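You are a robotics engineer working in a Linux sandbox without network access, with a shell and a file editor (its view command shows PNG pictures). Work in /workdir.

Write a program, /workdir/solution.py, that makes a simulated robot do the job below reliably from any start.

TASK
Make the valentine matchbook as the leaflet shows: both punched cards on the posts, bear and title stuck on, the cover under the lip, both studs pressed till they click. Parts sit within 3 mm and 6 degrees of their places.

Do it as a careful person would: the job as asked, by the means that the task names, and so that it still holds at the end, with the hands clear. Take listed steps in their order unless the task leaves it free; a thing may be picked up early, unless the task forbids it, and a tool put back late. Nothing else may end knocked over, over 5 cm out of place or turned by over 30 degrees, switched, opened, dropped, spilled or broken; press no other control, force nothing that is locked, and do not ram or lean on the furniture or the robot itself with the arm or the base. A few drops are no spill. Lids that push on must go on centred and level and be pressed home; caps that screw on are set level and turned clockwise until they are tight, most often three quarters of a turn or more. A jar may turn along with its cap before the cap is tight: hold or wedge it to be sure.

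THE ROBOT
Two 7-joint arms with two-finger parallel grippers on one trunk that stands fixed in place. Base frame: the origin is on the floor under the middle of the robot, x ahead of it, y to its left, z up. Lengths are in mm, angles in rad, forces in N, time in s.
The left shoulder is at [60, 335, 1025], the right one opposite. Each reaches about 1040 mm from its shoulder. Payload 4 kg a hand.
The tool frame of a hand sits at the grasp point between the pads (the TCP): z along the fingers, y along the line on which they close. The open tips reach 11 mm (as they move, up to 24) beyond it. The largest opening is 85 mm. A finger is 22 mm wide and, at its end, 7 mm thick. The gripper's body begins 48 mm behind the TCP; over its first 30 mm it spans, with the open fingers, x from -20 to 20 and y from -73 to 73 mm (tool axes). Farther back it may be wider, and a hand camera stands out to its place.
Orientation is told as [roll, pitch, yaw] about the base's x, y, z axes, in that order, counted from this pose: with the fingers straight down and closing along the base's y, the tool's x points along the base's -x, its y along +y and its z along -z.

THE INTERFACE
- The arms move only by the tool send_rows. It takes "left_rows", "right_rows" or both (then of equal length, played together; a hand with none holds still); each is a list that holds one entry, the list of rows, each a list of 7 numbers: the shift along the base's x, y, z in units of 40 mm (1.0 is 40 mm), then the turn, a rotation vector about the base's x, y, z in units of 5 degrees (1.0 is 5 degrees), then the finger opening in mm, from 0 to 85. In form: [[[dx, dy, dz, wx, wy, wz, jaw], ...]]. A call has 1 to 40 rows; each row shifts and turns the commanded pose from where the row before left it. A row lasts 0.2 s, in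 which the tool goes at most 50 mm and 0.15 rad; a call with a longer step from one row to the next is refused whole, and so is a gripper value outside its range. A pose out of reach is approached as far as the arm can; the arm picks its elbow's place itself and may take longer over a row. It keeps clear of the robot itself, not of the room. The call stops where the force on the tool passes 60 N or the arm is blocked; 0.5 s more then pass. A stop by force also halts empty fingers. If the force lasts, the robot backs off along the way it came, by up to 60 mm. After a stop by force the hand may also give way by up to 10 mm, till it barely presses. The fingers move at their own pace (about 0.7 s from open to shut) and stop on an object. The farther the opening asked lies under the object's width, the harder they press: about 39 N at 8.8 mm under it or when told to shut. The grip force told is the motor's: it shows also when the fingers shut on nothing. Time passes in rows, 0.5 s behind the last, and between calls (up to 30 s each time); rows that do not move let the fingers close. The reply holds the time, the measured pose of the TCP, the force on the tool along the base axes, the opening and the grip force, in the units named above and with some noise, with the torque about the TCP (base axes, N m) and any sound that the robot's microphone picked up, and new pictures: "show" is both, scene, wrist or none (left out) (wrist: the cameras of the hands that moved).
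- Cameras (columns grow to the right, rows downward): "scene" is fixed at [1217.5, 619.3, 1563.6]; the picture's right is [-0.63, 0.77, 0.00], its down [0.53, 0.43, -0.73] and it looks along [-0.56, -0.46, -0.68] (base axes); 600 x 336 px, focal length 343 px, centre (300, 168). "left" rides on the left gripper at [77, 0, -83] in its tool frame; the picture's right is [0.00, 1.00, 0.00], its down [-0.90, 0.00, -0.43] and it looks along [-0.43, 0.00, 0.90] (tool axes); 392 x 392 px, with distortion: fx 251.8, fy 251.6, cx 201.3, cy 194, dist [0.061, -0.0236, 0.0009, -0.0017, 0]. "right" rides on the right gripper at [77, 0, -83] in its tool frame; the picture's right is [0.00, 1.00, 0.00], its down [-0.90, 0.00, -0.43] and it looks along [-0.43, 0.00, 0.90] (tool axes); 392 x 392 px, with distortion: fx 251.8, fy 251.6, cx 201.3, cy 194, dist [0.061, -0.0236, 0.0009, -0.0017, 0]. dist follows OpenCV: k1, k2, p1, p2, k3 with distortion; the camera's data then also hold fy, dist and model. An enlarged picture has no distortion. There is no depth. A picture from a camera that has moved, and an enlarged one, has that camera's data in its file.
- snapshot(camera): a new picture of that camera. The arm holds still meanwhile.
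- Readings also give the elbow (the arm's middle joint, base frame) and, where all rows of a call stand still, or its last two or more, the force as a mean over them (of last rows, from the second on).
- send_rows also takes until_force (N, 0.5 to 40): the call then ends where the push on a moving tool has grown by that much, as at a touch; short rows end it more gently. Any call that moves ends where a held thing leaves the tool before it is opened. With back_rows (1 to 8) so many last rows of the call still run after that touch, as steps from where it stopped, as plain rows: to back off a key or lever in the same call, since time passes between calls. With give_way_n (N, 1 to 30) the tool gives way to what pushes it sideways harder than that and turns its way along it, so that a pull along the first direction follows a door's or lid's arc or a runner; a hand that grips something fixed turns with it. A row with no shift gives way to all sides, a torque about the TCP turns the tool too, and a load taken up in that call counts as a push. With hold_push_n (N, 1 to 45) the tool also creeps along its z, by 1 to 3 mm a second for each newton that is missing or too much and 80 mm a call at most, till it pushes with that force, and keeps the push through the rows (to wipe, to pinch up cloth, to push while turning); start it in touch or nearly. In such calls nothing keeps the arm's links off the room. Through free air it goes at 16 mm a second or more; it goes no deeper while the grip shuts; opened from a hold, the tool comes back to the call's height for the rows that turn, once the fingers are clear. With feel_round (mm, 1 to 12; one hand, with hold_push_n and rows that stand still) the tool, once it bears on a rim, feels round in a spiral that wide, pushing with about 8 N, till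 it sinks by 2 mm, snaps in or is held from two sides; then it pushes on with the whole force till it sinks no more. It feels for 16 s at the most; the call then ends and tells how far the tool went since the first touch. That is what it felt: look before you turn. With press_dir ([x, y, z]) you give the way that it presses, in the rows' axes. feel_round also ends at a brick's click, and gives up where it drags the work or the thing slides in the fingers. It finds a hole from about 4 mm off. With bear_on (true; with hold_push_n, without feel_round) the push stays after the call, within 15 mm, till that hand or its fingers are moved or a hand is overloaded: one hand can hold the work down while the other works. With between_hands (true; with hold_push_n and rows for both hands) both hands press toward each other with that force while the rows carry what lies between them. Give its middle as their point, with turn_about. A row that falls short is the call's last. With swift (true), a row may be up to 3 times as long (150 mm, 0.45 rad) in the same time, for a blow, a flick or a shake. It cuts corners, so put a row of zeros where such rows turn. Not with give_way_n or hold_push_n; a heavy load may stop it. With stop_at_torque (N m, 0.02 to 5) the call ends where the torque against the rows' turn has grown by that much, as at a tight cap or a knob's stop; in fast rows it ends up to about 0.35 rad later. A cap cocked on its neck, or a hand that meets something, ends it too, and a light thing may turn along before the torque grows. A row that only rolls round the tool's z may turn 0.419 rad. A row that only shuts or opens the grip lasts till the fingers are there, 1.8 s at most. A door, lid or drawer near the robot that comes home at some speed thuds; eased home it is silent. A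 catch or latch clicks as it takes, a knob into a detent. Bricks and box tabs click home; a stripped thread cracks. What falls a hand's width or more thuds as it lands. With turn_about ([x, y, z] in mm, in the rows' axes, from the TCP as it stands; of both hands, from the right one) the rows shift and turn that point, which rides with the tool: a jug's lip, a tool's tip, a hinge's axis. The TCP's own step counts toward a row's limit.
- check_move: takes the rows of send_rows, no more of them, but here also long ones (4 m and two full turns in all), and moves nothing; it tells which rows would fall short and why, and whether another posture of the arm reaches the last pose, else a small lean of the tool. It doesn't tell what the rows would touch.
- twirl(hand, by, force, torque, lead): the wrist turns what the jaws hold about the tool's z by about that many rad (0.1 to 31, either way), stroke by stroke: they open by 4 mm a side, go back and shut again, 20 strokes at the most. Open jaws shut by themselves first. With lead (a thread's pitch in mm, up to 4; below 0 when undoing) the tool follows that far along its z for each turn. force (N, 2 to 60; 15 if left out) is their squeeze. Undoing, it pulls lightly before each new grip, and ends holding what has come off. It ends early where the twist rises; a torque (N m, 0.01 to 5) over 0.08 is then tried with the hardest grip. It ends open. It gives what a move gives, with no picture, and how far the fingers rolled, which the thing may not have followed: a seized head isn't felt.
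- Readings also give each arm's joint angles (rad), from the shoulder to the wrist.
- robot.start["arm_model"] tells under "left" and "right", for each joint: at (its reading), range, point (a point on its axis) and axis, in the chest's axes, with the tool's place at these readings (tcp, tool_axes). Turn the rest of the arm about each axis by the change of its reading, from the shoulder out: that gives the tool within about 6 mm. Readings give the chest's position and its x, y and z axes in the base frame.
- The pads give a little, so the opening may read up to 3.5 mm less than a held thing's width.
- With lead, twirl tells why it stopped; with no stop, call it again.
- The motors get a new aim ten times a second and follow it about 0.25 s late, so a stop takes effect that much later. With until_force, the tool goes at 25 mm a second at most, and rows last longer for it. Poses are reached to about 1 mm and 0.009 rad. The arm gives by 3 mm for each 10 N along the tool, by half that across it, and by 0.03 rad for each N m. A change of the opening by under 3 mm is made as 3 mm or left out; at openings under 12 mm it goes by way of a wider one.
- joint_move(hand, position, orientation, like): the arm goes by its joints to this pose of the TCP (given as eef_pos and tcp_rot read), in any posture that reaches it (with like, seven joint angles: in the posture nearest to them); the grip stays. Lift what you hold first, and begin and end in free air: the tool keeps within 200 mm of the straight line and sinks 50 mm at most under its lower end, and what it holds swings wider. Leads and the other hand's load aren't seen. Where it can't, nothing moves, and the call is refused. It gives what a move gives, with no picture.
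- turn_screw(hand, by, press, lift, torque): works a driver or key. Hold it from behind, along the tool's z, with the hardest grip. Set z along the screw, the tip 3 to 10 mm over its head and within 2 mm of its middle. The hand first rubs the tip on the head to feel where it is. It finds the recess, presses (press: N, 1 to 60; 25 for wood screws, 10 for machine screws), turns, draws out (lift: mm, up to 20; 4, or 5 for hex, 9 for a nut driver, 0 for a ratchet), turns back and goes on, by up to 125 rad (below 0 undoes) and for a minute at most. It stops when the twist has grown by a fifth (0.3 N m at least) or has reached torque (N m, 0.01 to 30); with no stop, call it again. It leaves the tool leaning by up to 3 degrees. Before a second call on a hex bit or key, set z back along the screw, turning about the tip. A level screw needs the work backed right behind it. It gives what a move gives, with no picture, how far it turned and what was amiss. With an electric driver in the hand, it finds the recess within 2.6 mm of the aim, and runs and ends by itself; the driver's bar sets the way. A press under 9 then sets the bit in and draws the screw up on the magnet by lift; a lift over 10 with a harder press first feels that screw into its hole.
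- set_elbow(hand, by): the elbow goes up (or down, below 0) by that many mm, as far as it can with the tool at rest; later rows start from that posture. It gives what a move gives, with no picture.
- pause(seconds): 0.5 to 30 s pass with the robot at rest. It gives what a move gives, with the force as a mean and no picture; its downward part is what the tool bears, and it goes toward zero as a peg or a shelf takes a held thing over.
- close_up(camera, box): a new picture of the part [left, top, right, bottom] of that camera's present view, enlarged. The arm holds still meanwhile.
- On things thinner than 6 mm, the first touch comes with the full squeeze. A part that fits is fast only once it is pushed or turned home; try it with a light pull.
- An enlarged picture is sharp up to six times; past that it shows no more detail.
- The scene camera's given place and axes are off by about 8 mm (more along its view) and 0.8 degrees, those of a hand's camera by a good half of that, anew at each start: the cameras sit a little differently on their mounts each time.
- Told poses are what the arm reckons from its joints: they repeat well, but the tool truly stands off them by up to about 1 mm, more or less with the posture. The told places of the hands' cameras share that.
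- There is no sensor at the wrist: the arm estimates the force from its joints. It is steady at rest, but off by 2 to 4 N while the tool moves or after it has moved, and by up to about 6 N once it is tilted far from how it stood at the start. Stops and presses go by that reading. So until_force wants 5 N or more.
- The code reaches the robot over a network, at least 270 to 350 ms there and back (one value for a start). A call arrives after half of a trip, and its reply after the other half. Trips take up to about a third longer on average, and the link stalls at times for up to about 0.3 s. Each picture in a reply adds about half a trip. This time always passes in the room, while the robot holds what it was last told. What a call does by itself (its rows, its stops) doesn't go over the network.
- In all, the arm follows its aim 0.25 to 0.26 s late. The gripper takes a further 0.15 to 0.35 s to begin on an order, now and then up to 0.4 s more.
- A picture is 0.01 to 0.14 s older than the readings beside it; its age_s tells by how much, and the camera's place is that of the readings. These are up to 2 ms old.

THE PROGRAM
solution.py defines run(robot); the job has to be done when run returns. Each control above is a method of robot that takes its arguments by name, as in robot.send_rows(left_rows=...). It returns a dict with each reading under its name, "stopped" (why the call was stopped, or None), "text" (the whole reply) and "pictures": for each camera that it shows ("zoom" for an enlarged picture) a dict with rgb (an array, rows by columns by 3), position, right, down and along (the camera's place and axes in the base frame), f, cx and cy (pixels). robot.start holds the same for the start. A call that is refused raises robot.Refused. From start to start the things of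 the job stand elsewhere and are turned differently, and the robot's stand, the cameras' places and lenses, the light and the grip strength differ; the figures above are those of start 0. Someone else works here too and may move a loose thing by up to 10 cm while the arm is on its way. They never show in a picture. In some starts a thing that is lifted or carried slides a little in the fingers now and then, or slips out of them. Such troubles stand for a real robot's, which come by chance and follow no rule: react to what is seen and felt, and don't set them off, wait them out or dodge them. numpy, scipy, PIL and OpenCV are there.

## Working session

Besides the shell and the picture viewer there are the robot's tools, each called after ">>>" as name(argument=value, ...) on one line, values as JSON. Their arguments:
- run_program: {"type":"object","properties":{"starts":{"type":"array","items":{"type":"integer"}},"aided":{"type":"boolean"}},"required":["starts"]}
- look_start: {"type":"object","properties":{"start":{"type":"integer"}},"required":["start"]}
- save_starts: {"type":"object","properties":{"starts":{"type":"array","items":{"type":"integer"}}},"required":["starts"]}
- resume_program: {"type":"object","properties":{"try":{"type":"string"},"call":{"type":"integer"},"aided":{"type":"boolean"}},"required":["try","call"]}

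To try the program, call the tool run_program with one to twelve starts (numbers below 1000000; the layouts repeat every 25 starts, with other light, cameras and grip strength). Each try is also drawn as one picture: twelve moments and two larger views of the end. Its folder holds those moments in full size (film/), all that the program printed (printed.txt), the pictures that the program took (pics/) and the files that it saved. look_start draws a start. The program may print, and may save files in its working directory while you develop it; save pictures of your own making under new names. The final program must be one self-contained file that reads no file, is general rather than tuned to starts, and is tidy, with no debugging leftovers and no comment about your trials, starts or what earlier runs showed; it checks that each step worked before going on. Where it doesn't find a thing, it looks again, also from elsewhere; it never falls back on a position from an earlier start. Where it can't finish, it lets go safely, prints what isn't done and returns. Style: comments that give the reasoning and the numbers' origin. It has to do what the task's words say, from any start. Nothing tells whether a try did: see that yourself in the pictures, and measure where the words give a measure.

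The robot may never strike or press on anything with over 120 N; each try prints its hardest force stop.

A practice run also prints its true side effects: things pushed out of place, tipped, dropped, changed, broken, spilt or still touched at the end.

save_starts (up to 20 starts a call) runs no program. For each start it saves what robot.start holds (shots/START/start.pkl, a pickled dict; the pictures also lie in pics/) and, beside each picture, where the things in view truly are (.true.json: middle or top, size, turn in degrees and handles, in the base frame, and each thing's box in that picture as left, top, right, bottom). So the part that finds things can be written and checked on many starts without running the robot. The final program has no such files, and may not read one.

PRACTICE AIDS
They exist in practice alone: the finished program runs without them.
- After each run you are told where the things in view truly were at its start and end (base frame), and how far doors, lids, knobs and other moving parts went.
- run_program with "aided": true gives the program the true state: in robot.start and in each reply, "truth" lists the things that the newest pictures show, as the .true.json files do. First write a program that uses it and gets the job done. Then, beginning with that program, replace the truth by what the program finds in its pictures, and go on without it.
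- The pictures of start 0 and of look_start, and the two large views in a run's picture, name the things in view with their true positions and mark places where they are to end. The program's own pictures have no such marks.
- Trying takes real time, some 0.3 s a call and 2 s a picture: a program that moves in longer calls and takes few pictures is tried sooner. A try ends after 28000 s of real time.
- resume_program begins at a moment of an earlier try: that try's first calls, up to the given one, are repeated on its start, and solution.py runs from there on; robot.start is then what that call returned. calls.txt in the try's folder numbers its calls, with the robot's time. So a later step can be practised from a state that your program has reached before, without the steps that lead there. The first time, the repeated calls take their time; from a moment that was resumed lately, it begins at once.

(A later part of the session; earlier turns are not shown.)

```bash
cd /workdir; cat src/d_parts.py
```

```text
# ---------------------------------------------------------------- cards and stickers

PITCH = 4.5     # a card is threaded holes first: at this slope they reach the bottom with the finger tips


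class Book(Bench):
    """Keeping track of the book, which lies loose and creeps when it is touched, and of what lies about."""

    def __init__(self, robot):
        super().__init__(robot)
        self.closed = False
        self.parts = [Card("blue card", CARD, bed=(35, 185), place=(0, 2, 1.2)),
                      Card("pink card", CARD, bed=(35, -245), place=(0, 2, 2.4)),
                      Sticker("bear", BEAR, bed=(-60, 168), place=(0, -7.5, 4.8), hold=-8, pin=17,
                              route=[(-60, 118), (0, 118)]),
                      Title("title", TITLE, bed=(-60, -265), place=(0, -35, 9), hold=0, pin=3, route=[(-12, -265)])]

    def set_up(self):
        super().set_up()
        for part in self.parts:
            part.frame = self.board.moved(part.bed)

    def things(self, but=None):
        """Boxes for all that a part may lie on or a finger run into, in the board's frame."""
        body, top = (CLOSED, COVER_TOP) if self.closed else (WRAP, 0)
        half, post_top = (7, STUD_TOP) if self.closed else (3, POST_TOP)
        shapes = [self.book(body.corners + top * UP)]
        shapes += [self.book([(x - half, y - half, post_top), (x + half, y + half, post_top)]) for x, y in POSTS]
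        shapes += [part.frame(part.outline.corners) for part in self.parts if part is not but]
        return ROOM[:2] + FIXTURES + [bounds(self.board.local(points)) for points in shapes]

    def move_book(self, frame):
        self.book = Frame(vec(*frame.origin[:2], self.book.origin[2]), frame.level().axes)

    def fit_book(self, picture, outline=WRAP, height=0.0, reach=6.0):
        frame, agree = fit(picture, picture.red(), raised(self.book, height), outline, reach, vec(5, 5, 0.2, 0.05, 0.05, 3))
        log("book", raised(frame, -height).seen_from(self.board), agree.sum())
        if agree.sum() < 25:
            raise Failure("the wrap is no longer where it was")
        self.move_book(frame)

    def measure_book(self, arm):
        """From where the hand stands. The plinth is as bright as the shut book, so its red lip gives the start."""
        if self.closed:
            picture = arm.zoom(self.book(CLOSED.corners), margin=20)
            self.move_book(fit(picture, picture.redness(), raised(self.book, COVER_TOP), LIP, 4)[0])
            self.fit_book(picture, CLOSED, COVER_TOP, reach=2.5)
        else:
            self.fit_book(arm.zoom(self.book(WRAP.corners), margin=20))

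    def look_at_book(self):
        """Find the book within 10 cm of where it was, in a view that no hand hides."""
        arm = self.right
        self.make_way(arm)
        self.travel(arm, self.viewpoint(arm, self.book(0, 0 if self.closed else -30, 0), -90, 270, 25, -90, aside=25), jaw=85)
        picture = arm.snapshot()
        image, outline, height = (picture.redness(), LIP, COVER_TOP) if self.closed else (picture.red(), WRAP, 0)
        frame, score = search(picture, image, raised(self.book, height), (100, 100), outline, range(-21, 22, 3))
        log("book coarse", frame.seen_from(self.board), score)
        if score > 0.55:                    # else a fallen part spoils its shape, and its edges have to tell
            self.move_book(frame)
        self.measure_book(arm)
        truth(arm.robot, "wrap", cam="right")

    def see_socket(self, picture, x):
        """The mouth of the post at x: a grey spot in a ring of brass, which the red lip may partly cover."""
        def contrast(flat, mouth, *_):
            ring = widened(mouth, 7) - mouth
            return cv2.matchTemplate(flat, ring / ring.sum() - mouth / mouth.sum(), cv2.TM_CCORR)

        image = np.clip(picture.yellowness() + self.closed * picture.redness(), 0, 0.2)
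        socket, score = sweep(picture, image, self.book.moved((x, 43, POST_TOP)), (7, 7), SOCKET, [0], 0.1, contrast)
        log("socket", self.book.local(socket.origin), score)
        if score < (0.09 if self.closed else 0.02):     # a mouth gives 0.12 or more in the lip, 0.03 or more in the open
            raise Failure("a post's mouth is not to be seen")
        return socket

    def find_posts(self, picture):
        """The wrap's edges give its frame; the posts, which matter most, refine it unless they are hidden."""
        self.fit_book(picture)
        with suppress(Failure):
            a, b = (self.book.local(self.see_socket(picture, x).origin) - (x, 43, POST_TOP) for x in (18, -18))
            if np.linalg.norm(a - b) < 1.5:
                self.book = self.book.moved((a + b) / 2)

    def on_book(self, part, end=82):
        """Whether a part's middle lies on the book, short of this y."""
        x, y, z = self.book.local(part.frame.origin)
        return abs(x) < 35 and (-53 if self.closed else -147) < y < end and z > -3

    def hold_book(self, part=None):
        """The left hand bears on the shut cover, between the posts, or beside a part that lies there."""
        x, y, _ = self.book.local(part.frame.origin) if part else (0, 0, 0)
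        spot = (0, 15, COVER_TOP) if self.closed else (0, 46, 2.4) if y < 5 else (x - 24 if x > -4 else x + 24, y + 20, 2.4)
        hold = posed(CORNER, self.book.axes @ PRESSER, self.book(spot))
        self.travel(self.left, raised(hold, 15), jaw=0, height=25)
        self.left.lower(hold, 8, 2)
        if not self.left.press(6, depth=16):
            raise Failure("the left hand does not get a hold on the book")

    def lift_left(self):
        """Take the left hand off the book without dragging it."""
        self.left.ease()
        self.left.shift(12 * UP, speed=3, rest=0)
        self.left.shift(self.book.axes @ vec(-20, 35, 25))


class Fetching(Book):
    """Finding a flat part and taking it, on its bed or wherever it has come to lie."""

    def look_down(self, arm, point, distance):
        """With the camera straight above, a thing's place in the picture does not depend on its height."""
        toward = bearing(arm.shoulder - point)
        self.make_way(arm)
        self.travel(arm, self.viewpoint(arm, point, toward, distance, 25, toward, aside=25), jaw=85)

    def rests(self, part, frame):
        """The ways in which a part can rest here: as low as the ground allows, or tipped over a near edge."""
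        frame = frame.level()
        points = self.board.local(frame(part.area))
        rise = heights(self.things(part), points) + part.outline.thickness - points[:, 2]
        plane = np.column_stack([np.ones(len(points)), part.area[:, :2]])
        solutions = [linprog([1, *weight], -plane, -rise, bounds=(None, None)).x
                     for weight in ((0, 0), (3, 0), (-3, 0), (0, 3), (0, -3))]
        for z, along_x, along_y in dict.fromkeys(tuple(solution.round(3)) for solution in solutions):
            yield frame.moved(z * UP, np.degrees(np.arctan([along_y, -along_x, 0])))

    def look_closely(self, part, guess):
        """Whether the part lies within 16 mm of a guess. If so, its frame is brought up to date."""
        arm = self.right
        self.look_down(arm, guess.origin, 170)
        picture = arm.zoom(guess(part.outline.corners), margin=25)
        frame, likeness = part.hunt(picture, guess, (16, 16), range(-15, 16, 3), 1)
        frame, score = max((part.see(picture, rest) for rest in self.rests(part, frame)), key=lambda seen: seen[1])
        log("found", part.name, frame.seen_from(self.board), rotvec(frame.level().axes.T @ frame.axes), likeness, score); keep("found", picture, frame=frame)
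        truth(arm.robot, part.name.split()[0] + " p", "padded " + part.name, cam=arm.side)
        if likeness > 0.5 and score > 0.6:
            part.frame, part.face, part.lost = frame, part.face or (picture, frame), False
        return not part.lost

    def find_part(self, part):
        """Look where it last lay; else over the board and the table round it, then closely at the likeliest spots."""
        if self.look_closely(part, part.frame):
            return
        spots = []
        for y in (200, 60, -90, -240):
            around = self.board.moved((-10, y, -2))
            self.look_down(self.right, around.origin, 280)
            picture = self.right.snapshot(); keep("tile", picture)
            spots.append(part.hunt(picture, around, (130, 100), part.yaws, 2))
        log("spotted", part.name, *[v for f, s in spots for v in (self.board.local(f.origin)[:2].round(), s)])
        if part.face is None:               # its shape alone does not tell it from another part
            spots = [spot for spot in spots
                     if not any(near(spot[0].origin, other.frame.origin) for other in self.parts if other is not part)]
        for frame, _ in sorted(spots, key=lambda spot: -spot[1])[:3]:
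            with self.guarded():
                if self.look_closely(part, frame):
                    return
        raise Failure(f"the {part.name} is nowhere to be seen")

    def choose_grip(self, part, frame, grips, end, spin=0):
        """The first grip (arm, point, axes, width, opening, depth) that has room at the part and can bring it to `end`.

        The fingers close across the part's x, or across its y if the grip is spun by a quarter turn.
        """
        boxes, spun, width = grown(self.things(part), 1.5, 0), turn(spin * UP), 2 * part.half[int(spin != 0)]
        arms = [(self.right, -90)] + [(self.left, 90)] * isinstance(part, Card)
        for depth, spare, (y, lean), (arm, toward) in itertools.product((part.depth, part.least_depth), (12, 5), grips, arms):
            point, axes, opening = spun @ vec(0, y, 0), spun @ orient(-90, lean, toward), width + spare
            start, goal = (pinch(f(point), f.axes @ axes, width, depth) for f in (frame, end))
            if (all(self.free(arm, raised(start, up), jaw, boxes, 0.3) for up, jaw in ((0, width), (0, opening), (25, opening)))
                    and all(self.free(arm, raised(goal, up), opening) for up in (0, 25))):
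                return arm, point, axes, width, opening, min(part.depth, depth + 1)     # where room is short, just touching
        return None

    def pick(self, part, arm, point, axes, width, opening, depth):
        """Pinch a part by its edges and lift it. Gives its frame in the tool's."""
        def pose():
            return pinch(part.frame(point), part.frame.axes @ axes, width, depth)

        part.lost = True                    # until it is seen in its place
        self.make_way(arm)
        self.travel(arm, raised(pose(), 25), jaw=opening)
        picture = arm.zoom(part.frame(part.outline.corners), margin=12)
        frame, score = part.see(picture, part.frame)
        log("locate", part.name, frame.seen_from(self.board), score)
        if score < 0.55:
            raise Failure(f"the {part.name} is not where it was")
        part.frame = frame
        arm.lower(pose(), 8, 3, 0)
        arm.seize(width, width - 3, width - 6)          # gently, lest a card buckle
        log("gripped", arm.side, point, depth, arm.reading("grip_width"), arm.reading("grasp_force"), arm.tool.origin - pose().origin, arm.reading("ft_force"))
        held = part.frame.seen_from(arm.tool)
        if isinstance(part, Sticker) and self.on_book(part, end=55):    # its glue may have taken there
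            self.hold_book(part)
            arm.shift(10 * UP, speed=1)
            log("peeled", arm.reading("ft_force"), arm.tool.origin - pose().origin)
            self.lift_left()
        else:
            arm.shift(10 * UP, speed=5)
        return held

    def plan_slide(self, part, end):
        """A shift after which a card lies flat and can be pinched: off a slope, or part way over an edge."""
        boxes, start = self.things(part), part.frame
        level = self.board.local(start.origin)[2] - part.outline.thickness
        if start.axes[2, 2] < 0.99:         # it leans by over 8 degrees
            foot = Frame(start.origin + 28 * heading(bearing(start.axes[:, 2])), start.axes)
            return next(self.rests(part, foot)).origin - start.origin
        middle = np.array([10 * heading(a) for a in range(0, 360, 45)])
        for angle, distance in itertools.product(sorted(range(-180, 180, 15), key=abs), range(8, 150, 4)):
            way = heading(self.book.yaw - 90 + angle)
            short, *path = [Frame(start.origin + step * way, start.axes) for step in np.r_[distance - 6, np.linspace(0, distance, 6)[1:]]]
            if (heights(boxes, self.board.local(path[-1](middle))).min() > level - 2
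                    and all(heights(boxes, self.board.local(frame(part.area[::3]))).max() < level + 1 for frame in path)
                    and self.choose_grip(part, short, part.grips()[:9], end)):
                return distance * way
        raise Failure(f"no hand can take the {part.name} as it lies")

    def slide(self, part, shift):
        """Drag a card by the finger tips, set behind its middle so that they stay over firm ground."""
        arm, jaw, way = self.right, 28, shift / np.linalg.norm(shift)
        spot = vec(*-(way @ part.frame.axes)[:2] * (part.half - 20), 0)
        pose = posed(vec(-11, 0, tip(jaw)), self.board.axes @ orient(-90, 45, -90), part.frame(spot))
        on_book = self.on_book(part, end=5)
        part.lost = True
        self.make_way(arm)
        self.travel(arm, raised(pose, 25), jaw=jaw)
        if on_book:
            self.hold_book()
        arm.lower(pose, 10, 5)
        arm.press(3, step=1, depth=12)
        arm.shift(1.25 * shift + 5 * way, speed=5)      # it creeps under the fingers by a fifth of the way, and they give
        log("slid", self.board.local(part.frame.origin + shift), arm.reading("ft_force"))
        arm.shift(20 * UP, speed=4)
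        if on_book:
            self.lift_left()
            self.look_at_book()

    @staticmethod
    def carry(arm, held, stops):
        arm.go(*[carrying(held, stop) for stop in stops])

    def return_to_bed(self, part, grip):
        arm, held = grip[0], self.pick(part, *grip)
        part.frame = self.board.moved(part.bed)
        self.travel(arm, carrying(held, raised(part.frame, 12)), height=15)
        arm.lower(carrying(held, part.frame), 5, 0)
        arm.release(arm.reading("grip_width") + 12)
        arm.shift(25 * UP, speed=4)

    def take(self, part, end):
        """Get hold of a part so that it can be brought to `end`. Gives the arm and the part's frame in the tool's.

        If it lies badly, any grip will do to put it back on its bed. A card can be slid, too; a sticker clings.
        """
        upright, bed = [(y, lean) for lean in (0, 20, -20) for y in part.spots], self.board.moved(part.bed)
        for _ in range(4):
            if part.lost:
                self.find_part(part)
            if grip := self.choose_grip(part, part.frame, part.grips(), end):
                return grip[0], self.pick(part, *grip)
            if grip := next(filter(None, (self.choose_grip(part, part.frame, upright, bed, spin) for spin in part.spins)), None):
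                self.return_to_bed(part, grip)
            elif isinstance(part, Card):
                self.slide(part, self.plan_slide(part, end))
        raise Failure(f"the {part.name} cannot be brought to where a hand can take it")


class Placing(Fetching):
    """Putting the flat parts on the book."""

    def misplacement(self, part):
        """How far a part lies off its place, as a share of what is allowed."""
        error = part.frame.seen_from(self.book.moved(part.place))
        log("misplaced", part.name, error)
        return max(np.linalg.norm(error.origin) / 3, np.linalg.norm(rotvec(error.axes)) / 6)

    def thread_card(self, part):
        def place(height, back=0.0):
            """The card with its holes' upper rims at this height over the posts' feet."""
            return self.book.moved((0, 43 - back, height), (-PITCH, 0, 0)).moved((0, -41, 0))

        def look():
            return arm.zoom(self.book([(x, y, 4) for x in (-35, 35) for y in (15, 82)]), margin=5)

        def card():
            return held.carried_by(arm.tool)

        arm, held = self.take(part, place(POST_TOP))
        for _ in range(6):
            # High up the card hides the wrap, and its edges show against the dark mat.
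            self.travel(arm, carrying(held, place(45)), height=25)
            held = part.follow(arm.zoom(card()(CARD.corners)), card(), vec(1, 5, 2, 4, 2, 1), 5)[0].seen_from(arm.tool)
            # Just short of the posts, one picture holds both them and the holes.
            arm.lower(carrying(held, place(POST_TOP + 3, back=14)), 6, 0)
            picture = look()
            self.find_posts(picture)
            held = part.follow(picture, card(), vec(2, 3, 0.05, 0.05, 0.5, 1))[0].seen_from(arm.tool)
            arm.lower(carrying(held, place(POST_TOP + 2)), 5, 3, 1.5, 0)
            log("above", self.book.local(card()(0, 41, 0)))
            arm.shift(-4.5 * UP, speed=1)
            holes = self.book.local(part.follow(look(), card(), vec(2, 0.1, 0.05, 5, 0.5, 1))[0](0, 41, 0))
            log("holes", holes)
            if holes[2] < POST_TOP - 0.7:
                break
            arm.shift(10 * UP, speed=3)
        else:
            raise Failure(f"the {part.name} does not go onto the posts")
        arm.release(part.width + 7)
        arm.shift(25 * UP, speed=8)
        self.check_card(arm, part)

    def check_card(self, arm, part):
        picture = arm.zoom(self.book([(x, y, 0) for x in (-35, 35) for y in (-46, 82)]), margin=5)
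        self.fit_book(picture)
        part.frame, score = part.follow(picture, self.book.moved(part.place), vec(2, 3, 0.3, 1, 0.3, 2))
        if score < 0.3 or self.misplacement(part) > 1:
            raise Failure(f"the {part.name} lies off its place")
        part.frame, part.lost = self.book.moved(part.place), False

    def stick(self, part):
        """The right hand brings a sticker. Its glue clings to fingers, so the left pins it down before they open."""
        def place():
            return self.book.moved(part.place)

        def see(guess):
            frame, score = part.see(arm.zoom(place()(part.outline.corners), margin=20), guess)
            if score < 0.6:
                raise Failure(f"the {part.name} is not over its place")
            return frame

        def pin(x, y, z):
            return posed(CORNER, self.book.axes @ PRESSER, place()(x, part.pin + y, z))

        arm, gap = self.right, 1.6          # the finger tips reach 1.2 mm under the sticker
        self.look_at_book()
        if part.lost:
            self.find_part(part)
        if self.misplacement(part) < 0.8:   # it has fallen just right
            self.rest(arm)
            self.travel(self.left, pin(0, 0, 15), jaw=0, height=25)
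            self.left.lower(pin(0, 0, 0), 8, 2)
        else:
            held = self.take(part, place())[1]
            from_bed = np.linalg.norm(self.board.local(part.frame.origin) - part.bed) < 15
            stops = [self.board.moved((x, y, 0)) for x, y in part.route] * int(from_bed) + [place()]
            level = place().origin[2] + 10
            self.carry(arm, held, [raised(frame, level - frame.origin[2]) for frame in [part.frame] + stops])
            self.measure_book(arm)
            self.travel(self.left, pin(-20, 40, 30), jaw=0)
            held = see(held.carried_by(arm.tool)).seen_from(arm.tool)
            arm.lower(carrying(held, place()), 8, 4, gap)
            log("lowered", place().local(held.carried_by(arm.tool).origin), arm.reading("ft_force"))
            self.left.lower(pin(0, 0, gap), 12, 2)
        self.left.press(4, step=1)
        log("pinned", place().local(self.left.tool(CORNER)), self.left.reading("ft_force"), arm.reading("ft_force"))
        spot, holding = self.left.tool.origin, arm.source is not None
        if holding:                         # the open fingers keep the book down, should the sticker cling to the left one
            arm.release(part.width + 7)
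            arm.shift(-1.5 * UP, speed=1)
        self.left.steer(spot)
        self.left.press(3, step=1)
        for _ in range(4):                  # the cover goes along with the finger, and each millimetre skews its spine by 8 degrees
            if np.linalg.norm((self.left.tool.origin - spot)[:2]) > 0.4:
                self.left.steer(spot)
        log("pressed", place().local(self.left.tool(CORNER)), self.left.reading("ft_force"))
        self.lift_left()
        log("stripper", arm.reading("ft_force"), place().local(arm.tool(-11, 0, tip(arm.jaw))))
        if holding:
            arm.shift(self.book.axes @ vec(0, -10, 25), speed=5)
        self.look_at_book()
        part.frame, part.lost = see(place()), False
        if self.misplacement(part) > 1:     # pulling it off again would spoil the book
            print(f"not done: the {part.name} has stuck a little off its place")
```

```bash
cd /workdir; cat src/e_folds.py src/g_main.py; cat dev/build.sh dev/e1.py dev/e4.py dev/lg.sh dev/sm.sh
```

```text
LIP_END = Outline(box(-35, 35, 50, 82), 1.0)


class Flap:
    """A narrow strip and a panel that hinge on one end of the back, and the hand that folds them.

    Pushing on the panel bends the inner crease alone, and card springs back. So each crease is first
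    overbent by itself: the inner one by pushing, the outer one by pinching the panel and swinging it.
    """

    def __init__(self, book, arm, side, strip, x, edge):
        self.book, self.arm, self.side, self.strip, self.x, self.edge = book, arm, side, strip, x, edge

    def step(self, inner, outer, along, roll, pitch, opening, off=0.5, outside=0.0):
        """Pose and opening that put the outer finger's tip `along` the panel, `off` its outer face.

        inner and outer are the creases' angles; the wrist leans outward by roll, toward the robot by pitch.
        """
        a, c = np.radians(inner), np.radians(inner + outer)
        out = 52 + self.strip * np.cos(a) + along * np.cos(c) + off * np.sin(c)
        up = -0.5 + self.strip * np.sin(a) + along * np.sin(c) - off * np.cos(c)
        axes = self.book.axes @ turn(vec(-self.side * roll, 0, 0)) @ orient(180, pitch, 180)
        anchor = vec(self.edge, -self.side * (opening / 2 + outside), tip(opening))
        return posed(anchor, axes, self.book(self.x, self.side * out, up)), opening

    def play(self, steps, speed):
        try:
            self.arm.play([self.step(*step) for step in steps], speed)
        except Slip:                        # the flap stays between the fingers, so folding can go on
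            self.arm.play([self.step(*steps[-1])], speed)
        if VERBOSE: hinges(self.arm.robot, str(steps[-1][:2]))


class Folds(Placing):
    def fold_cover(self):
        left, right = self.left, self.right
        cover = Flap(self.book, right, -1, 7, 0, 0)
        self.hold_book()
        start = cover.step(0, 0, 93, 45, 0, 30, 3.7)[0]
        self.travel(right, raised(start, 30), jaw=30)
        self.fit_book(right.zoom(self.book(WRAP.corners)))
        cover.book = self.book
        right.lower(cover.step(0, 0, 93, 45, 0, 30, 3.7)[0], 6, 0)
        cover.play([(0, 0, 85, 45, 0, 30, 4)], 3)
        cover.play([(3, 3, 84.5, 45, 0, 30, 4), (8, 7, 83, 45, 0, 30, 3), (17, 13, 78, 45, 0, 30, 2)]
                   + [(inner, 10, 75, 45, 0, 30) for inner in (35, 50, 65, 80, 95, 108, 118)], 8)
        cover.play([(105, 7, 75, 40, 5, 30), (95, 7, 75, 30, 10, 30), (85, 5, 75, 15, 20, 30), (77, 3, 75, 10, 30, 30)], 8)
        cover.play([(77, 3, 75, 10, 30, opening) for opening in (20, 10, 0, 0, 0)], 3)
        cover.play([(inner, 80 - inner, 75, 10, 30, 0) for inner in (60, 40, 20, 0, -22)], 2)
        cover.play([(-22, angle + 22, 75, 90 - angle, 30, 0) for angle in (88, 94)], 8)
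        cover.play([(inner, 94 - inner, 75, -4, 30, 0) for inner in (0, 20, 35, 50)], 2)
        cover.play([(50, 44, 75, -4, 30, opening) for opening in (10, 20, 30)], 3)
        cover.play([(56, 56, 72, 5, 20, 30), (62, 62, 68, 25, 10, 30), (70, 70, 65, 45, 0, 30),
                    (76, 76, 65, 45, 0, 30, 2)], 8)
        cover.play([(76, 76, 65, 45, 0, opening, 2) for opening in (20, 10, 0)], 3)
        left.shift(8 * UP, speed=3, rest=0)
        left.shift(self.book.axes @ vec(-20, 30, 30), speed=10)
        cover.play([(85, 85, 65, 45, 0, 0, 4), (90, 90, 62, 45, 0, 0, 7)], 5)
        if not right.press(10, depth=24):
            raise Failure("the right hand does not get the cover down")
        log("cover held", self.book.local(right.tool(0, 7, tip(0))), right.reading("ft_force"))
        hinges(right.robot, "cover down")

    def check_cover(self, picture):
        """The folded cover ends short of the posts: the card's pink shows between them, but not behind them."""
        card, cover = (tint(picture.colour(plane_grid(self.book.moved(middle), 10, half, 1)), 0.1)
                       for middle, half in (((2, 45, 2.4), 3), ((12, 26, COVER_TOP), 6)))
        log("cover check", np.linalg.norm(card - cover))
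        if np.linalg.norm(card - cover) < 0.035:    # a third of what the two colours differ by
            raise Failure("the cover does not lie over the cards")

    def fold_lip(self):
        left = self.left
        lip = Flap(self.book, left, 1, 8, -22, -11)
        self.travel(left, raised(lip.step(0, 0, 32, 40, 30, 30, 4)[0], 25), jaw=30, height=35)
        picture = left.zoom(self.book(LIP_END.corners), margin=15)
        self.fit_book(picture, LIP_END)
        self.check_cover(picture)
        lip.book = self.book
        left.lower(lip.step(0, 0, 28, 40, 30, 30, 4)[0], 8, 3, 0)
        lip.play([(0, 0, 18.5, 40, 30, 30, 4.3)], 3)
        lip.play([(3, 3, 18, 40, 30, 30, 3.5), (10, 8, 17, 40, 30, 30, 2.5), (22, 12, 15, 40, 30, 30, 1.5)]
                 + [(inner, 8, 13, 40, 30, 30) for inner in (42, 57, 72, 87, 102, 118)], 3)
        lip.play([(95, 7, 13, 30, 30, 30), (85, 5, 12, 20, 30, 30), (77, 3, 11, 10, 30, 30)], 3)
        lip.play([(77, 3, 11, 10, 30, opening) for opening in (20, 10, 0, 0, 0)], 3)
        lip.play([(inner, 80 - inner, 11, 10, 30, 0) for inner in (60, 40, 20, 0)] + [(0, 85, 11, 5, 30, 0)], 2)
        lip.play([(inner, 85 - inner, 11, 5, 30, 0) for inner in (20, 35, 50)], 2)
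        lip.play([(50, 35, 11, 5, 30, opening) for opening in (10, 20, 30)], 3)
        lip.play([(56, 56, 12, 10, 30, 30), (62, 62, 13, 25, 30, 30), (70, 70, 13, 40, 30, 30)], 3)
        lip.play([(76, 76, 8, 42, 30, 30, 0.5, 7), (81, 81, 9, 45, 30, 30, 0.5, 7)], 1.5)
        lip.play([(81, 81, 9, 45, 30, opening, 0.5, 7) for opening in (25, 20, 15, 10, 0, 0, 0)], 3)
        lip.play([(85, 85, 9, 40, 30, 0, 0.5, 7)], 1)
        if not left.press(4, depth=14):
            raise Failure("the left hand does not get the lip down")
        log("lip held", self.book.local(left.tool(-11, -7, tip(0))), left.reading("ft_force"))
        hinges(left.robot, "lip down")


class Matchbook(Studs):
    """The job, step by step."""

    def persist(self, step, *arguments, tries=6):
        """Repeat a step until it has worked."""
        for again in range(tries):
            with self.guarded():
                if again and self.book is not None and not self.left.busy:
                    self.look_at_book()
                return step(*arguments)
        raise GiveUp(f"gave up after {tries} tries")

    def find_parts(self):
        """Get to know how each part looks while it lies alone on its bed."""
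        for part in sorted(self.parts, key=lambda part: part.bed[1]):
            if part.lost:
                self.find_part(part)

    def fold(self):
        """Fold both flaps. The left hand stays on the lip, which would spring back."""
        self.check_card(self.right, self.parts[1])      # sticking the bear on may have lifted it
        self.gather_studs(2)
        self.make_way(self.left)
        self.fold_cover(); checkpoint(self, "cover")
        self.fold_lip()
        self.left.busy = self.closed = True
        self.right.ease()
        self.right.shift(15 * UP, speed=4)

    def leave_lip(self):
        self.left.busy = False
        self.left.ease()
        self.left.shift(20 * UP, speed=4)
        self.left.shift(self.book.axes @ vec(-20, 40, 20))

    def first_stud(self):
        self.fasten(18)
        hinges(self.left.robot, "stud 1")
        self.leave_lip()

    def steps(self):
        blue, pink, bear, title = self.parts
        return [("finding the wrap", self.persist, self.set_up),
                ("finding the parts", self.persist, self.find_parts),
                ("standing the studs up", self.gather_studs, 2),
                ("threading the blue card", self.persist, self.thread_card, blue),
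                ("threading the pink card", self.persist, self.thread_card, pink),
                ("sticking the bear on", self.persist, self.stick, bear),
                ("folding cover and lip", self.fold),
                ("pressing the first stud in", self.persist, self.first_stud),
                ("pressing the second stud in", self.persist, self.fasten, -18),
                ("sticking the title on", self.persist, self.stick, title)]

    def make(self):
        steps = self.steps()
        steps = steps[getattr(self, "resume", 0):]  # DEBUG
        try:
            while steps:
                self.now = steps[0][0]  # DEBUG
                _, step, *arguments = steps[0]
                step(*arguments)
                checkpoint(self, self.now)
                steps.pop(0)
        except Exception as trouble:        # whatever it was, the hands have to end empty and clear
            log("CRASH", where(), repr(trouble))
            print(f"stopped: {trouble}")
            for name, *_ in steps:
                print(f"not done: {name}")
        for arm in (self.right, self.left):
            with suppress(Failure):
                self.let_go(arm)
        for arm in (self.left, self.right):
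            with suppress(Failure):
                arm.go(arm.home) if self.board is None else self.rest(arm)


def run(robot):
    Matchbook(robot).make()
#!/bin/bash
# build.sh [experiment] [run checkpoint-or-time]: the latter two embed a saved state and print the call to resume from
cd /workdir; cat src/*.py dev/dbg.py ${1:-dev/e1.py} > solution.py
if [ -n "$2" ]; then python3 - "$2" "$3" <<'P'
import sys,glob,base64
d=glob.glob(f'/workdir/runs/{sys.argv[1]}')[0]
f=sorted(glob.glob(f'{d}/s*{sys.argv[2]}*.st'))[-1]; t=float(f.split('/s')[-1].split('_')[0])
open('/workdir/solution.py','a').write(f'\nSTATE={base64.b64encode(open(f,"rb").read())!r}\n')
print(f,''.join(l for l in open(d+'/calls.txt') if f" {t} " in l)[:400])
P
fi
python3 -m py_compile solution.py; true
def job(robot):
    if 'STATE' in globals():
        st=state(); j=restore(robot,Matchbook,st)
        if st['name']=='trouble':
            j.resume=NAMES.index(short(j.now))
            if not j.left.busy: j.look_at_book()
        else: j.resume=NAMES.index(st['name'])+1
    else:
        j=Matchbook(robot); _T[0]=j.shared
    if 'prepare' in globals(): prepare(j)
    j.make()
import random
DROPS={}; J=[None]
_go=Arm.go
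def _g(arm,*poses,speed=35.0,jaw=None):
    name=short(getattr(J[0],'now','')) if J[0] else None
    if arm.source is not None and DROPS.get(name) and speed in(35,12):
        f=DROPS[name].pop(0); arm.aim=arm.tool; rows=[r for p in poses for r in arm.rows_to(p,20)]
        d=np.cumsum([np.hypot(r[0],r[1]) for r in rows]); n=int(np.searchsorted(d,d[-1]*f))+1
        arm.jaw=min(85,arm.reading('grip_width')+12); rows=rows[:n]; rows[-1][6]=arm.jaw
        try: arm.send(rows,rest=3)
        except Slip: pass
        arm.source=None; arm.aim=arm.tool
        raise Slip(f'forced drop {name} {f:.2f}')
    _go(arm,*poses,speed=speed,jaw=jaw)
Arm.go=_g
def prepare(j):
    J[0]=j; rnd=random.Random(int(abs(j.right.tool.origin[0])*100)); u=rnd.uniform
    DROPS.update({'parked':[u(.3,1)],'stud1':[u(.1,1)],'stud2':[u(.4,1)],'title':[u(0,1),u(.3,1)]})
    DROPS[rnd.choice(['blue','pink','pink','bear','bear'])]=[u(.2,1)]
def job(robot):
    if 'STATE' in globals():
        st=state(); j=restore(robot,Matchbook,st)
        if st['name']=='trouble':
            j.resume=NAMES.index(short(j.now))
            if not j.left.busy: j.look_at_book()
        else: j.resume=NAMES.index(st['name'])+1
    else:
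        j=Matchbook(robot); _T[0]=j.shared
    if 'prepare' in globals(): prepare(j)
    j.make()
#!/bin/bash
# lg.sh run start [from-checkpoint] [exclude-regex]
sed -n "/${3:-CHECKPOINT setup}/,\$p" /workdir/runs/$1_start$2/log.txt | grep -v -E "^[0-9.]+ rest |rated|NEAR|unwound${4:+|$4}" | python3 -c "
import sys
for l in sys.stdin:
    l=l.rstrip()
    print(l[:12]+' CRASH '+l[-260:] if 'CRASH' in l else l[:190])"
#!/bin/bash
# sm.sh run [extra-regex]: troubles and outcome of each start
for d in /workdir/runs/$1_start*; do echo "== $(basename $d)"; grep -A1 -E 'TROUBLE' $d/log.txt | grep -v '^--' | cut -c1-260; grep -E "CRASH" $d/log.txt | python3 -c "
import sys
for l in sys.stdin: print('CRASH',l.strip()[-230:])"; [ -n "$2" ] && grep -E "$2" $d/log.txt | cut -c1-200; grep -E 'DONE' $d/log.txt; done; true
```

```bash
cd /workdir; cat src/f_studs.py
```

```text
# ---------------------------------------------------------------- studs

# A stud's frame lies in the middle of its head, z pointing away from the pin. Rims: radius and height.
HEAD = np.array([radius * heading(a) + z * UP for radius, z in ((7, -5.3), (7, 2.8), (5.2, 5.3)) for a in range(0, 360, 15)])
PIN = 11.0                                  # from the head's middle to the pin's point
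# It can rest on its pin, on pin and rim, on its side, on its bevel or on its top.
RESTS = [turn(tilt * heading(a)) for tilt in (0, 43, 90, 137, 180) for a in range(0, 360, 15 if tilt % 180 else 360)]
ROUND = np.array([heading(a)[:2] for a in range(0, 360, 15)]).T
HOLDER = Outline(box(-7, 7, -7, 7), 8.5, holes=[(0, 0, 1.75)], spacing=1)
PINCHED = Outline([np.clip(7 * heading(a)[:2], (-7, -6.2), (7, 6.2)) for a in range(0, 360, 10)], 7.0)
JAW = 22                                    # the opening in which a stud is taken or left
OVERHEAD = 36                               # at this lean the camera looks straight down on a stud in the fingers


def red_blobs(redness, pixel):
    """Patches of a stud's size, as (row, column) pairs, cut out in several ways.

    Red print that touches a stud is parted from it by a higher level, or trimmed off where it is under 5 mm wide.
    """
    for level, trim in itertools.product((0.15, 0.21, 0.27, 0.33), (0, 2.4 / pixel)):
        _, cores, stats, _ = cv2.connectedComponentsWithStats(np.uint8(widened(redness <= level, trim) == 0))
        for k in np.flatnonzero(stats[:, 4] * pixel ** 2 > 15):
            blob = np.argwhere(widened(cores == k, 1.5 * trim) * redness > level)
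            if (len(blob) * pixel ** 2 > 80 and np.ptp(blob, axis=0).max() * pixel < 24
                    and np.percentile(redness[tuple(blob.T)], 75) > level + 0.04):
                yield blob


def overhang(picture, extent, stud):
    """By how many mm the head at this frame sticks out of a silhouette, in each direction."""
    return ((picture.pixels(stud(HEAD)) @ ROUND).max(0) - extent) * picture.pixel_size(stud.origin)


def silhouette(picture, point, reach, turns):
    """How far the head near a point extends in 24 directions, in pixels: the red patch that fits one of the turns best."""
    pixel, rated = picture.pixel_size(point), []
    models = np.array([overhang(picture, 0, Frame(point, axes)) for axes in turns])
    for blob in red_blobs(picture.redness(), pixel):
        extent = ((blob[:, ::-1] + 0.5) @ ROUND).max(0) + 0.35 / pixel      # its rounded edge is not quite as red
        shifts = (models - extent * pixel) @ ROUND.T / 12
        errors, distance = np.abs(models - extent * pixel - shifts @ ROUND).mean(1), np.linalg.norm(shifts[0])
        if distance < reach:
            rated.append((errors.min() + 0.02 * distance, extent))
    if not rated:
        raise Failure("no stud is to be seen where one should be")
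    best = min(rating for rating, _ in rated)
    return next(extent for rating, extent in rated if rating < best + 0.15)     # in doubt, the one that is least cut


def fit_stud(views, guess, freedom):
    """Fit the head to (picture, silhouette) pairs. Gives its frame and the mean misfit in mm."""
    def moved(c):
        return Frame(guess.origin + c[:3], turn(c[3:]) @ guess.axes)

    def errors(c):
        return np.concatenate([overhang(*view, moved(c)) for view in views])

    change = np.zeros(6)
    for weigh in (lambda r: r / 3, tamed):
        change = least_squares(lambda c: np.r_[weigh(errors(c) / 0.3), c / freedom], change, method="lm").x
    return moved(change), np.abs(errors(change)).mean()


def unlikeness(views, stud):
    """How badly the stud's turn fits: the outlines' misfit in mm without shift and swell, less a bonus for the pin.

    The outline hardly tells the head's top from its underside. The pin does, unless the head hides it.
    """
    free = np.column_stack([*ROUND, np.ones(24)])
    shape = np.eye(24) - free @ np.linalg.pinv(free)
    pin = stud(np.outer(np.linspace(6.5, 10, 8), -UP))
    brass = [np.median(np.nan_to_num(picture.sample(picture.yellowness(), pin))) for picture, _ in views
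             if stud.local(picture.eye.origin)[2] < 0.42 * np.linalg.norm(stud.local(picture.eye.origin))]
    return np.mean([np.abs(shape @ overhang(*view, stud)) for view in views]) - (np.clip(max(brass), 0, 0.1) if brass else 0.05)


def stature(axes):
    """How high the middle of a stud that is turned so lies over the ground."""
    return -(np.vstack([HEAD, -PIN * UP]) @ axes[2]).min()


def pin_at(held, axes, point):
    """The pose near these axes in which the held stud stands upright with its point there."""
    return posed(held(0, 0, -PIN), turn(np.degrees(np.cross(axes @ held.axes[:, 2], UP))) @ axes, point)


class Studs(Folds):
    """The studs lie about, standing or toppled. They are first stood in the holders, out of the hands' way."""

    def __init__(self, robot):
        super().__init__(robot)
        self.parked = {}                    # holder's place -> frame of the stud in it
        self.strays = []                    # points at which other studs were seen
        self.fastened = []                  # x of the posts that have their stud

    def obstacles(self, but):
        """What stands on the board, as boxes; a stud at `but` is left out."""
        boxes = grown(self.things()[2:], 1, 0.5)
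        for point in self.strays + [stud.origin for stud in self.parked.values()]:
            x, y, z = self.board.local(point)
            if not near(point, but):
                boxes.append((x - 8, x + 8, y - 8, y + 8, z + 9, 0))
        return boxes

    def settled(self):
        """Where the studs are that need no more looking for."""
        return [stud.origin for stud in self.parked.values()] + [self.book(x, 43, STUD_TOP - 5) for x in self.fastened]

    def survey(self, shift):
        """Look over the board and the table round it for red things of a stud's size; `shift` varies the views."""
        found = []
        for y in (shift - 190, shift + 70):
            picture = self.overview(y)
            plane, eye = self.board.moved((-15, y, -2)), picture.eye.origin
            redness = flatten(picture, picture.redness(), plane, 150, 150, 1.0)
            for blob in red_blobs(redness, 1.0):
                low = plane(*blob.mean(0) - 150, 0)
                high = low + (eye - low) * 14 / (eye - low)[2]      # on the book it lies that much higher
                on_book = np.all(np.abs(self.book.local(high)[:2]) < (35, 53))
                found.append((np.percentile(redness[tuple(blob.T)], 75), high if on_book else low))
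        points = [point for strength, point in sorted(found, key=lambda entry: -entry[0]) if strength > 0.24]
        self.parked = {spot: stud for spot, stud in self.parked.items() if any(near(stud.origin, p) for p in points)}
        self.strays = []
        for point in points:
            if not any(near(point, other) for other in self.settled() + self.strays):
                self.strays.append(point)
        log("strays", *[self.board.local(p) for p in self.strays])

    def overview(self, y):
        self.make_way(self.right)
        self.travel(self.right, self.viewpoint(self.right, self.board(0, y, 0), -20, 360, 10, 180, aside=25), jaw=85)
        return self.right.snapshot()

    def inspect(self, point):
        """How a stud lies, from a view from above and one from the side."""
        arm, views = self.right, []
        self.make_way(arm)
        toward = bearing(arm.shoulder - point)
        for yaw in (toward, toward + 90):
            self.travel(arm, self.viewpoint(arm, point, yaw, 160, 30, toward, aside=25), jaw=85)
            picture = arm.zoom(point, 30)
            views.append((picture, silhouette(picture, point, 20, RESTS)))
        middle = fit_stud(views, Frame(point), vec(20, 20, 20, 0.01, 0.01, 0.01))[0].origin
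        stud = min((Frame(middle, axes) for axes in RESTS), key=lambda stud: unlikeness(views, stud))
        stud, error = fit_stud(views, stud, vec(20, 20, 20, 0.01, 0.01, 10))
        if error > 0.6 or any(near(middle, other) for other in self.settled()):
            raise Failure("the red thing is not a loose stud")
        # Two views give the height to 2 mm only; the surface that it rests on gives it better.
        place = self.board.local(stud.origin) - stature(stud.axes) * UP
        levels = list(heights(self.things(), place + 5 * np.c_[ROUND.T, np.zeros(24)]))
        levels += [HOLDER_FLOOR for spot in HOLDERS if np.linalg.norm(place[:2] - spot) < 3]
        off = min(np.subtract(levels, place[2]), key=lambda off: abs(off - 1))      # its top shines, so it is seen too low
        stud = fit_stud(views[:1], raised(stud, off if abs(off - 1) < 3 else 1), vec(5, 5, 0.01, 0.01, 0.01, 5))[0]
        log("stud", self.board.local(stud.origin), stud.axes[:, 2], "error", error, "ground", place[2])
        return stud

    def stud_grips(self, stud, parking):
        """Poses in which to pinch a stud, each with the hand's lean when it puts the stud down.

        The hand turns a stud by a quarter turn at most, as it goes from leaning 60 degrees one way to 35 the other.
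        """
        def grip(yaw, lean, dip=0, depth=None, aside=0):
            depth = depth or min(4.5 if tilt < 20 else 5.5, stature(stud.axes) - 1.5)   # to the head's rim, but off the ground
            return pinch(stud.origin + aside * heading(yaw), orient(yaw, lean, yaw), 14, depth), lean - dip

        tilt, head = np.degrees(np.arccos(np.clip(stud.axes[2, 2], -1, 1))), bearing(stud.axes[:, 2])
        if tilt < 20:
            yield from (grip(yaw, lean) for lean in (OVERHEAD, 15, 50) for yaw in self.yaws())
        elif tilt < 160:
            dip, leans = (tilt, (60, 40, 20, -35, -20)) if parking else (tilt - 90, (0, 20, -20, 40, -35, 60))
            yield from (grip(head + 90 - 90 * way, lean, way * dip) for lean in leans for way in (1, -1)
                        if -36 < lean - way * dip < 61)
        elif not parking:
            yield from (grip(yaw, 60, 90) for yaw in self.yaws())
        if not parking:                     # in a tight spot any grip will do to get it out, best a square one
            yaws = sorted(head + np.arange(0, 360, 10), key=lambda yaw: abs((yaw - head + 45) % 90 - 45))
            yield from (grip(yaw, lean, 0, depth, aside) for depth in (None, 2, 0.5) for yaw in yaws
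                        for lean, aside in ((0, 0), (27, 0), (-27, 0), (40, 0), (0, 8), (0, -8)))

    def yaws(self):
        return [self.board.yaw - 90 + a for a in sorted(range(-180, 180, 15), key=abs)]

    def stud_moves(self, stud, holder):
        """Free moves (arm, grip, pose and stud's frame at the end): into a holder, else onto the open mat."""
        def fits(pose):
            return all(self.free(arm, raised(pose, up), opening, boxes, 0.5) for up, opening in ((0, 14), (0, JAW), (22, JAW)))

        boxes = self.obstacles(stud.origin)
        for (grip, lean), arm in itertools.product(self.stud_grips(stud, holder is not None), self.hands()):
            held = stud.seen_from(grip)
            height = MAT + stature(orient(0, lean) @ held.axes)
            ends = [holder(0, 0, 8)] if holder else [self.board(-68, y, height) for y in (-70, -10, 50)]
            for end, end_yaw in itertools.product(ends, self.yaws()) if fits(grip) else ():
                pose = posed(held.origin, orient(end_yaw, lean, end_yaw), end)
                lowest = self.board.local(pose(hand_balls(JAW)[:, :3]))[:, 2].min()
                pose = raised(pose, max(0, MAT + 1.5 - lowest))
                if fits(pose):
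                    yield arm, grip, pose, Frame(end, pose.axes @ held.axes)

    def plan_stud(self, stud, holder):
        """A move into the holder, else one after which there is such a move, else any into the open."""
        to_the_mat = list(itertools.islice(self.stud_moves(stud, None), 60))
        for move in itertools.chain(self.stud_moves(stud, holder),
                                    (move for move in to_the_mat if any(self.stud_moves(move[3], holder))), to_the_mat):
            log("plan", move[0].side, move[0].lean_and_yaw(move[1].axes), move[0].lean_and_yaw(move[2].axes), self.board.local(move[3].origin))
            return move
        raise Failure("no hand can take the stud as it lies")

    @staticmethod
    def see_stud(picture, guess, spread, reach=8.0):
        """Correct a stud's place sideways, and a lying one's bearing. A poor outline leaves the guess as it is."""
        freedom = vec(spread, spread, 0.01, 0.01, 0.01, 5 if abs(guess.axes[2, 2]) < 0.9 else 0.01)
        stud, error = fit_stud([(picture, silhouette(picture, guess.origin, reach, [guess.axes]))], guess, freedom)
        log("see stud", stud.origin - guess.origin, rotvec(stud.axes @ guess.axes.T), error)
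        return stud if error < 0.7 else guess

    def pick_stud(self, arm, stud, grip):
        """Gives the stud's frame in the tool's."""
        self.travel(arm, raised(grip, 22), jaw=JAW, height=30)
        seen = self.see_stud(arm.zoom(stud.origin, 22), stud, 5)
        arm.lower(grip.seen_from(stud).carried_by(seen), 8, 3, 0)
        held = seen.seen_from(arm.tool)
        held.origin[1] = 0                  # the fingers bring it to the middle
        arm.seize(14.5, 0)                  # 14 mm across, 16 from top to point
        arm.shift(7 * UP, speed=4)
        return held

    def ferry(self, arm, held, goal):
        """Carry a stud slowly and as low as the things on the board allow, so that it stays near if it falls."""
        def lift(pose):
            return next((up for up in range(0, 60, 2) if clearance(raised(pose, up).seen_from(self.board), balls, boxes) > 4), 60)

        start, goal = (Frame(pose(held.origin), pose.axes) for pose in (arm.tool, goal))
        balls, boxes = np.vstack([hand_balls(14), [*held.origin, PIN]]), ROOM + self.obstacles(start.origin)
        poses = [posed(held.origin, step.axes, step.origin) for step in arm.between(start, goal, 10)]
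        lifts = maximum_filter1d([lift(pose) for pose in poses], 5)         # the arm lags by a row or two
        arm.go(*map(raised, poses, lifts), speed=12)

    def peer(self, arm, held, axes, hole):
        """Hold the stud short of a hole so that one picture shows both. Gives it and the stud's frame in the tool's."""
        pose = pin_at(held, axes, hole - 24 * heading(bearing(axes[:, 0])) + 5 * UP)
        self.ferry(arm, held, pose)
        arm.lower(pose, 3, 0)
        stud = held.carried_by(arm.tool)
        picture = arm.zoom([hole, stud.origin], 13)
        if axes[2, 0] > 0:                  # only from above does its rim show between the fingers
            rim = Frame(stud(0, 0, 2), turn(arm.tool.yaw * UP))
            # In the fingers' shadow it is darker than all around it, as well as redder.
            red, green = picture.red(), picture.rgb[..., 1]
            seen, agree = fit(picture, np.minimum(red - 1.6 * green, 0) - 0.7 * green, rim, PINCHED, 3,
                              vec(2, 0.4, 0.01, 0.01, 0.01, 0.01))
            log("held stud", seen.seen_from(rim).origin, agree.mean()); keep("peer", picture, rim=rim)
            held = Frame(stud.origin + seen.origin - rim.origin, stud.axes).seen_from(arm.tool)
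        truth(arm.robot, "press stud", cam=arm.side)
        return picture, held

    def park(self, arm, held, axes, holder):
        def depth():
            return -holder.local(held.carried_by(arm.tool)(0, 0, -PIN))[2]

        picture, held = self.peer(arm, held, axes, holder.origin)
        holder, agree = fit(picture, picture.red(), holder, HOLDER, 3.5, vec(4, 4, 1.5, 0.01, 0.01, 3))
        log("holder", holder.seen_from(self.board), agree.mean())
        if agree.mean() < 0.5:
            raise Failure("the holder is not where it should be")
        arm.lower(pin_at(held, axes, holder.origin), 4, 2.5, 1.5)
        arm.press(4, step=2.5, depth=10)
        log("in holder", depth(), arm.reading("ft_force"))
        if depth() < 2:
            arm.feel_round()
            log("felt round", depth(), arm.reading("ft_force"))
        arm.ease()
        arm.release(JAW)
        arm.shift(22 * UP, speed=6)
        truth(arm.robot, "press stud", cam=arm.side)

    def stand_up(self, point):
        """Bring the stud near this point into a free holder."""
        def room(spot):
            place = self.board(*spot, 0)
            return min([60] + [np.linalg.norm(other - place) for other in self.strays if not near(other, point)]) + near(place, point)

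        spot = max((spot for spot in HOLDERS if spot not in self.parked), key=room)
        holder = self.board.moved((*spot, HOLDER_TOP))
        for _ in range(6):
            stud = self.inspect(point)
            self.strays = [other for other in self.strays if not near(other, stud.origin)]
            if stud.axes[2, 2] > 0.9 and np.linalg.norm(holder.local(stud.origin)[:2]) < 4:
                self.parked[spot] = stud
                return
            arm, grip, pose, end = self.plan_stud(stud, holder)
            self.make_way(arm)
            held = self.pick_stud(arm, stud, grip)
            if near(end.origin, holder.origin):
                self.park(arm, held, pose.axes, holder)
            else:
                self.ferry(arm, held, pose)
                arm.lower(pose, 5, 0)
                arm.release(JAW)
                arm.send([], rest=5)        # let it come to rest between the fingers
                arm.shift(22 * UP, speed=6)
            point = end.origin
        raise Failure("the stud does not stay as it is put")

    def gather_studs(self, count):
        """See to it that so many studs stand in the holders."""
        failures = 0
        self.survey(0)
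        while len(self.parked) < count:
            if failures >= 4 and self.parked and self.left.busy:     # it may lie under that hand, which the other stud sets free
                return
            if failures == 8:
                raise GiveUp("a stud cannot be found or stood up")
            before = len(self.parked)
            with self.guarded():
                if self.strays:
                    self.stand_up(self.strays[failures // 2 % len(self.strays)])
            self.survey((0, 0, -50, 50)[failures % 4])
            failures += len(self.parked) <= before

    def fasten(self, x):
        """Press a stud from a holder into the post at x."""
        def point():
            return socket.local(held.carried_by(arm.tool)(0, 0, -PIN))

        if len(self.parked) + len(self.fastened) < 2:       # one has fallen, and may lie in the way
            self.gather_studs(2 - len(self.fastened))
        arm, axes = self.right, self.book.axes @ orient(-90, OVERHEAD, -90)
        stud = self.parked.pop(min(self.parked))
        held = self.pick_stud(arm, stud, pinch(stud.origin, axes, 14, 4.5))
        for again in range(3):
            picture, held = self.peer(arm, held, axes, self.book(x, 43, LIP_TOP))
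            socket = self.see_socket(picture, x)
            lip = np.nanmedian(picture.sample(picture.redness(), plane_grid(self.book.moved((x, 37, LIP_TOP)), 4, 2, 1)))
            log("lip check", lip)
            if lip < 0.1:
                raise Failure("the red lip does not lie over the post and the cover")
            snaps = self.shared["snaps"]
            arm.lower(pin_at(held, axes, socket.origin), 5, 3.5, 2.5)
            log("over socket", point())
            arm.press(5, depth=16)
            log("entered", point(), arm.reading("ft_force"))
            if again and point()[2] > -0.5:
                arm.feel_round()
                log("felt round", point(), arm.reading("ft_force"))
            if point()[2] < -0.5:
                arm.press(22)
                log("pressed", point(), arm.reading("ft_force"))
            arm.ease()
            if self.shared["snaps"] > snaps:
                self.fastened.append(x)
                arm.release(JAW)
                arm.shift(22 * UP, speed=6)
                return
            arm.shift(10 * UP, speed=3)
        raise Failure("the stud does not click into its post")
```

>>> resume_program(try="runs/054_start66", call=456, aided=true)

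```text
start 66: the program ran to its end; ended at 1168 s after 152 calls; force stops 0; side effects: none; picture: runs/055_start66/film.png
truly, at the start (base frame, mm): blue punched card middle [625.0, 155.0, 771.0], turned 178.0 degrees; pink punched card middle [625.0, -275.0, 771.0], turned -178.0 degrees; padded bear sticker middle [530.0, 138.0, 771.0], turned 180.0 degrees; padded title sticker middle [530.0, -295.0, 771.0], turned 180.0 degrees; red press stud middle [562.0, -198.0, 766.0], turned -81.0 degrees; red press stud middle [476.0, -76.0, 758.0], turned 137.0 degrees; matchbook wrap front cover middle [590.0, -133.0, 768.0], turned to -0.0 degrees (shut 90.0, open 0.0); matchbook wrap spine middle [590.0, -86.0, 768.0], turned to -0.0 degrees (shut 90.0, open 0.0); grey project board middle [585.0, -60.0, 760.0], turned -90.0 degrees; matchbook wrap middle [590.0, -30.0, 768.0], turned 180.0 degrees; matchbook leaflet middle [573.0, 442.0, 883.0], turned -87.0 degrees; matchbook wrap foot fold middle [590.0, 26.0, 768.0], turned to 0.0 degrees (shut 90.0, open 0.0); matchbook wrap lip middle [590.0, 41.0, 768.0], turned to 0.0 degrees (shut 90.0, open 0.0); floral card scrap middle [786.0, -204.0, 756.0], turned -92.0 degrees
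truly, at the end (base frame, mm): blue punched card middle [588.0, -25.0, 770.0], turned -180.0 degrees; padded bear sticker middle [588.0, -34.0, 773.0], turned 179.0 degrees; padded title sticker middle [567.0, -263.0, 759.0], turned 180.0 degrees; red press stud middle [570.0, 17.0, 780.0], turned -39.0 degrees; matchbook leaflet middle [573.0, 442.0, 883.0], turned -87.0 degrees; word sticker middle [746.0, -455.0, 751.0], turned -90.0 degrees
truly, parts that move: matchbook wrap front cover turns from 90 (shut) to 0 (open) degrees: -0 at the start, -0 to 96.6 on the way, 92.9 at the end; matchbook wrap spine turns from 90 (shut) to 0 (open) degrees: -0 at the start, -2.4 to 118.4 on the way, 86.6 at the end; matchbook wrap foot fold turns from 90 (shut) to 0 (open) degrees: 0 at the start, -1.1 to 110.6 on the way, 101.2 at the end; matchbook wrap lip turns from 90 (shut) to 0 (open) degrees: 0 at the start, -1.1 to 85.4 on the way, 76.6 at the end; punch lever turns from 0 (shut) to 13 (open) degrees: -0 at the start, -0 to -0 on the way, -0 at the end
```

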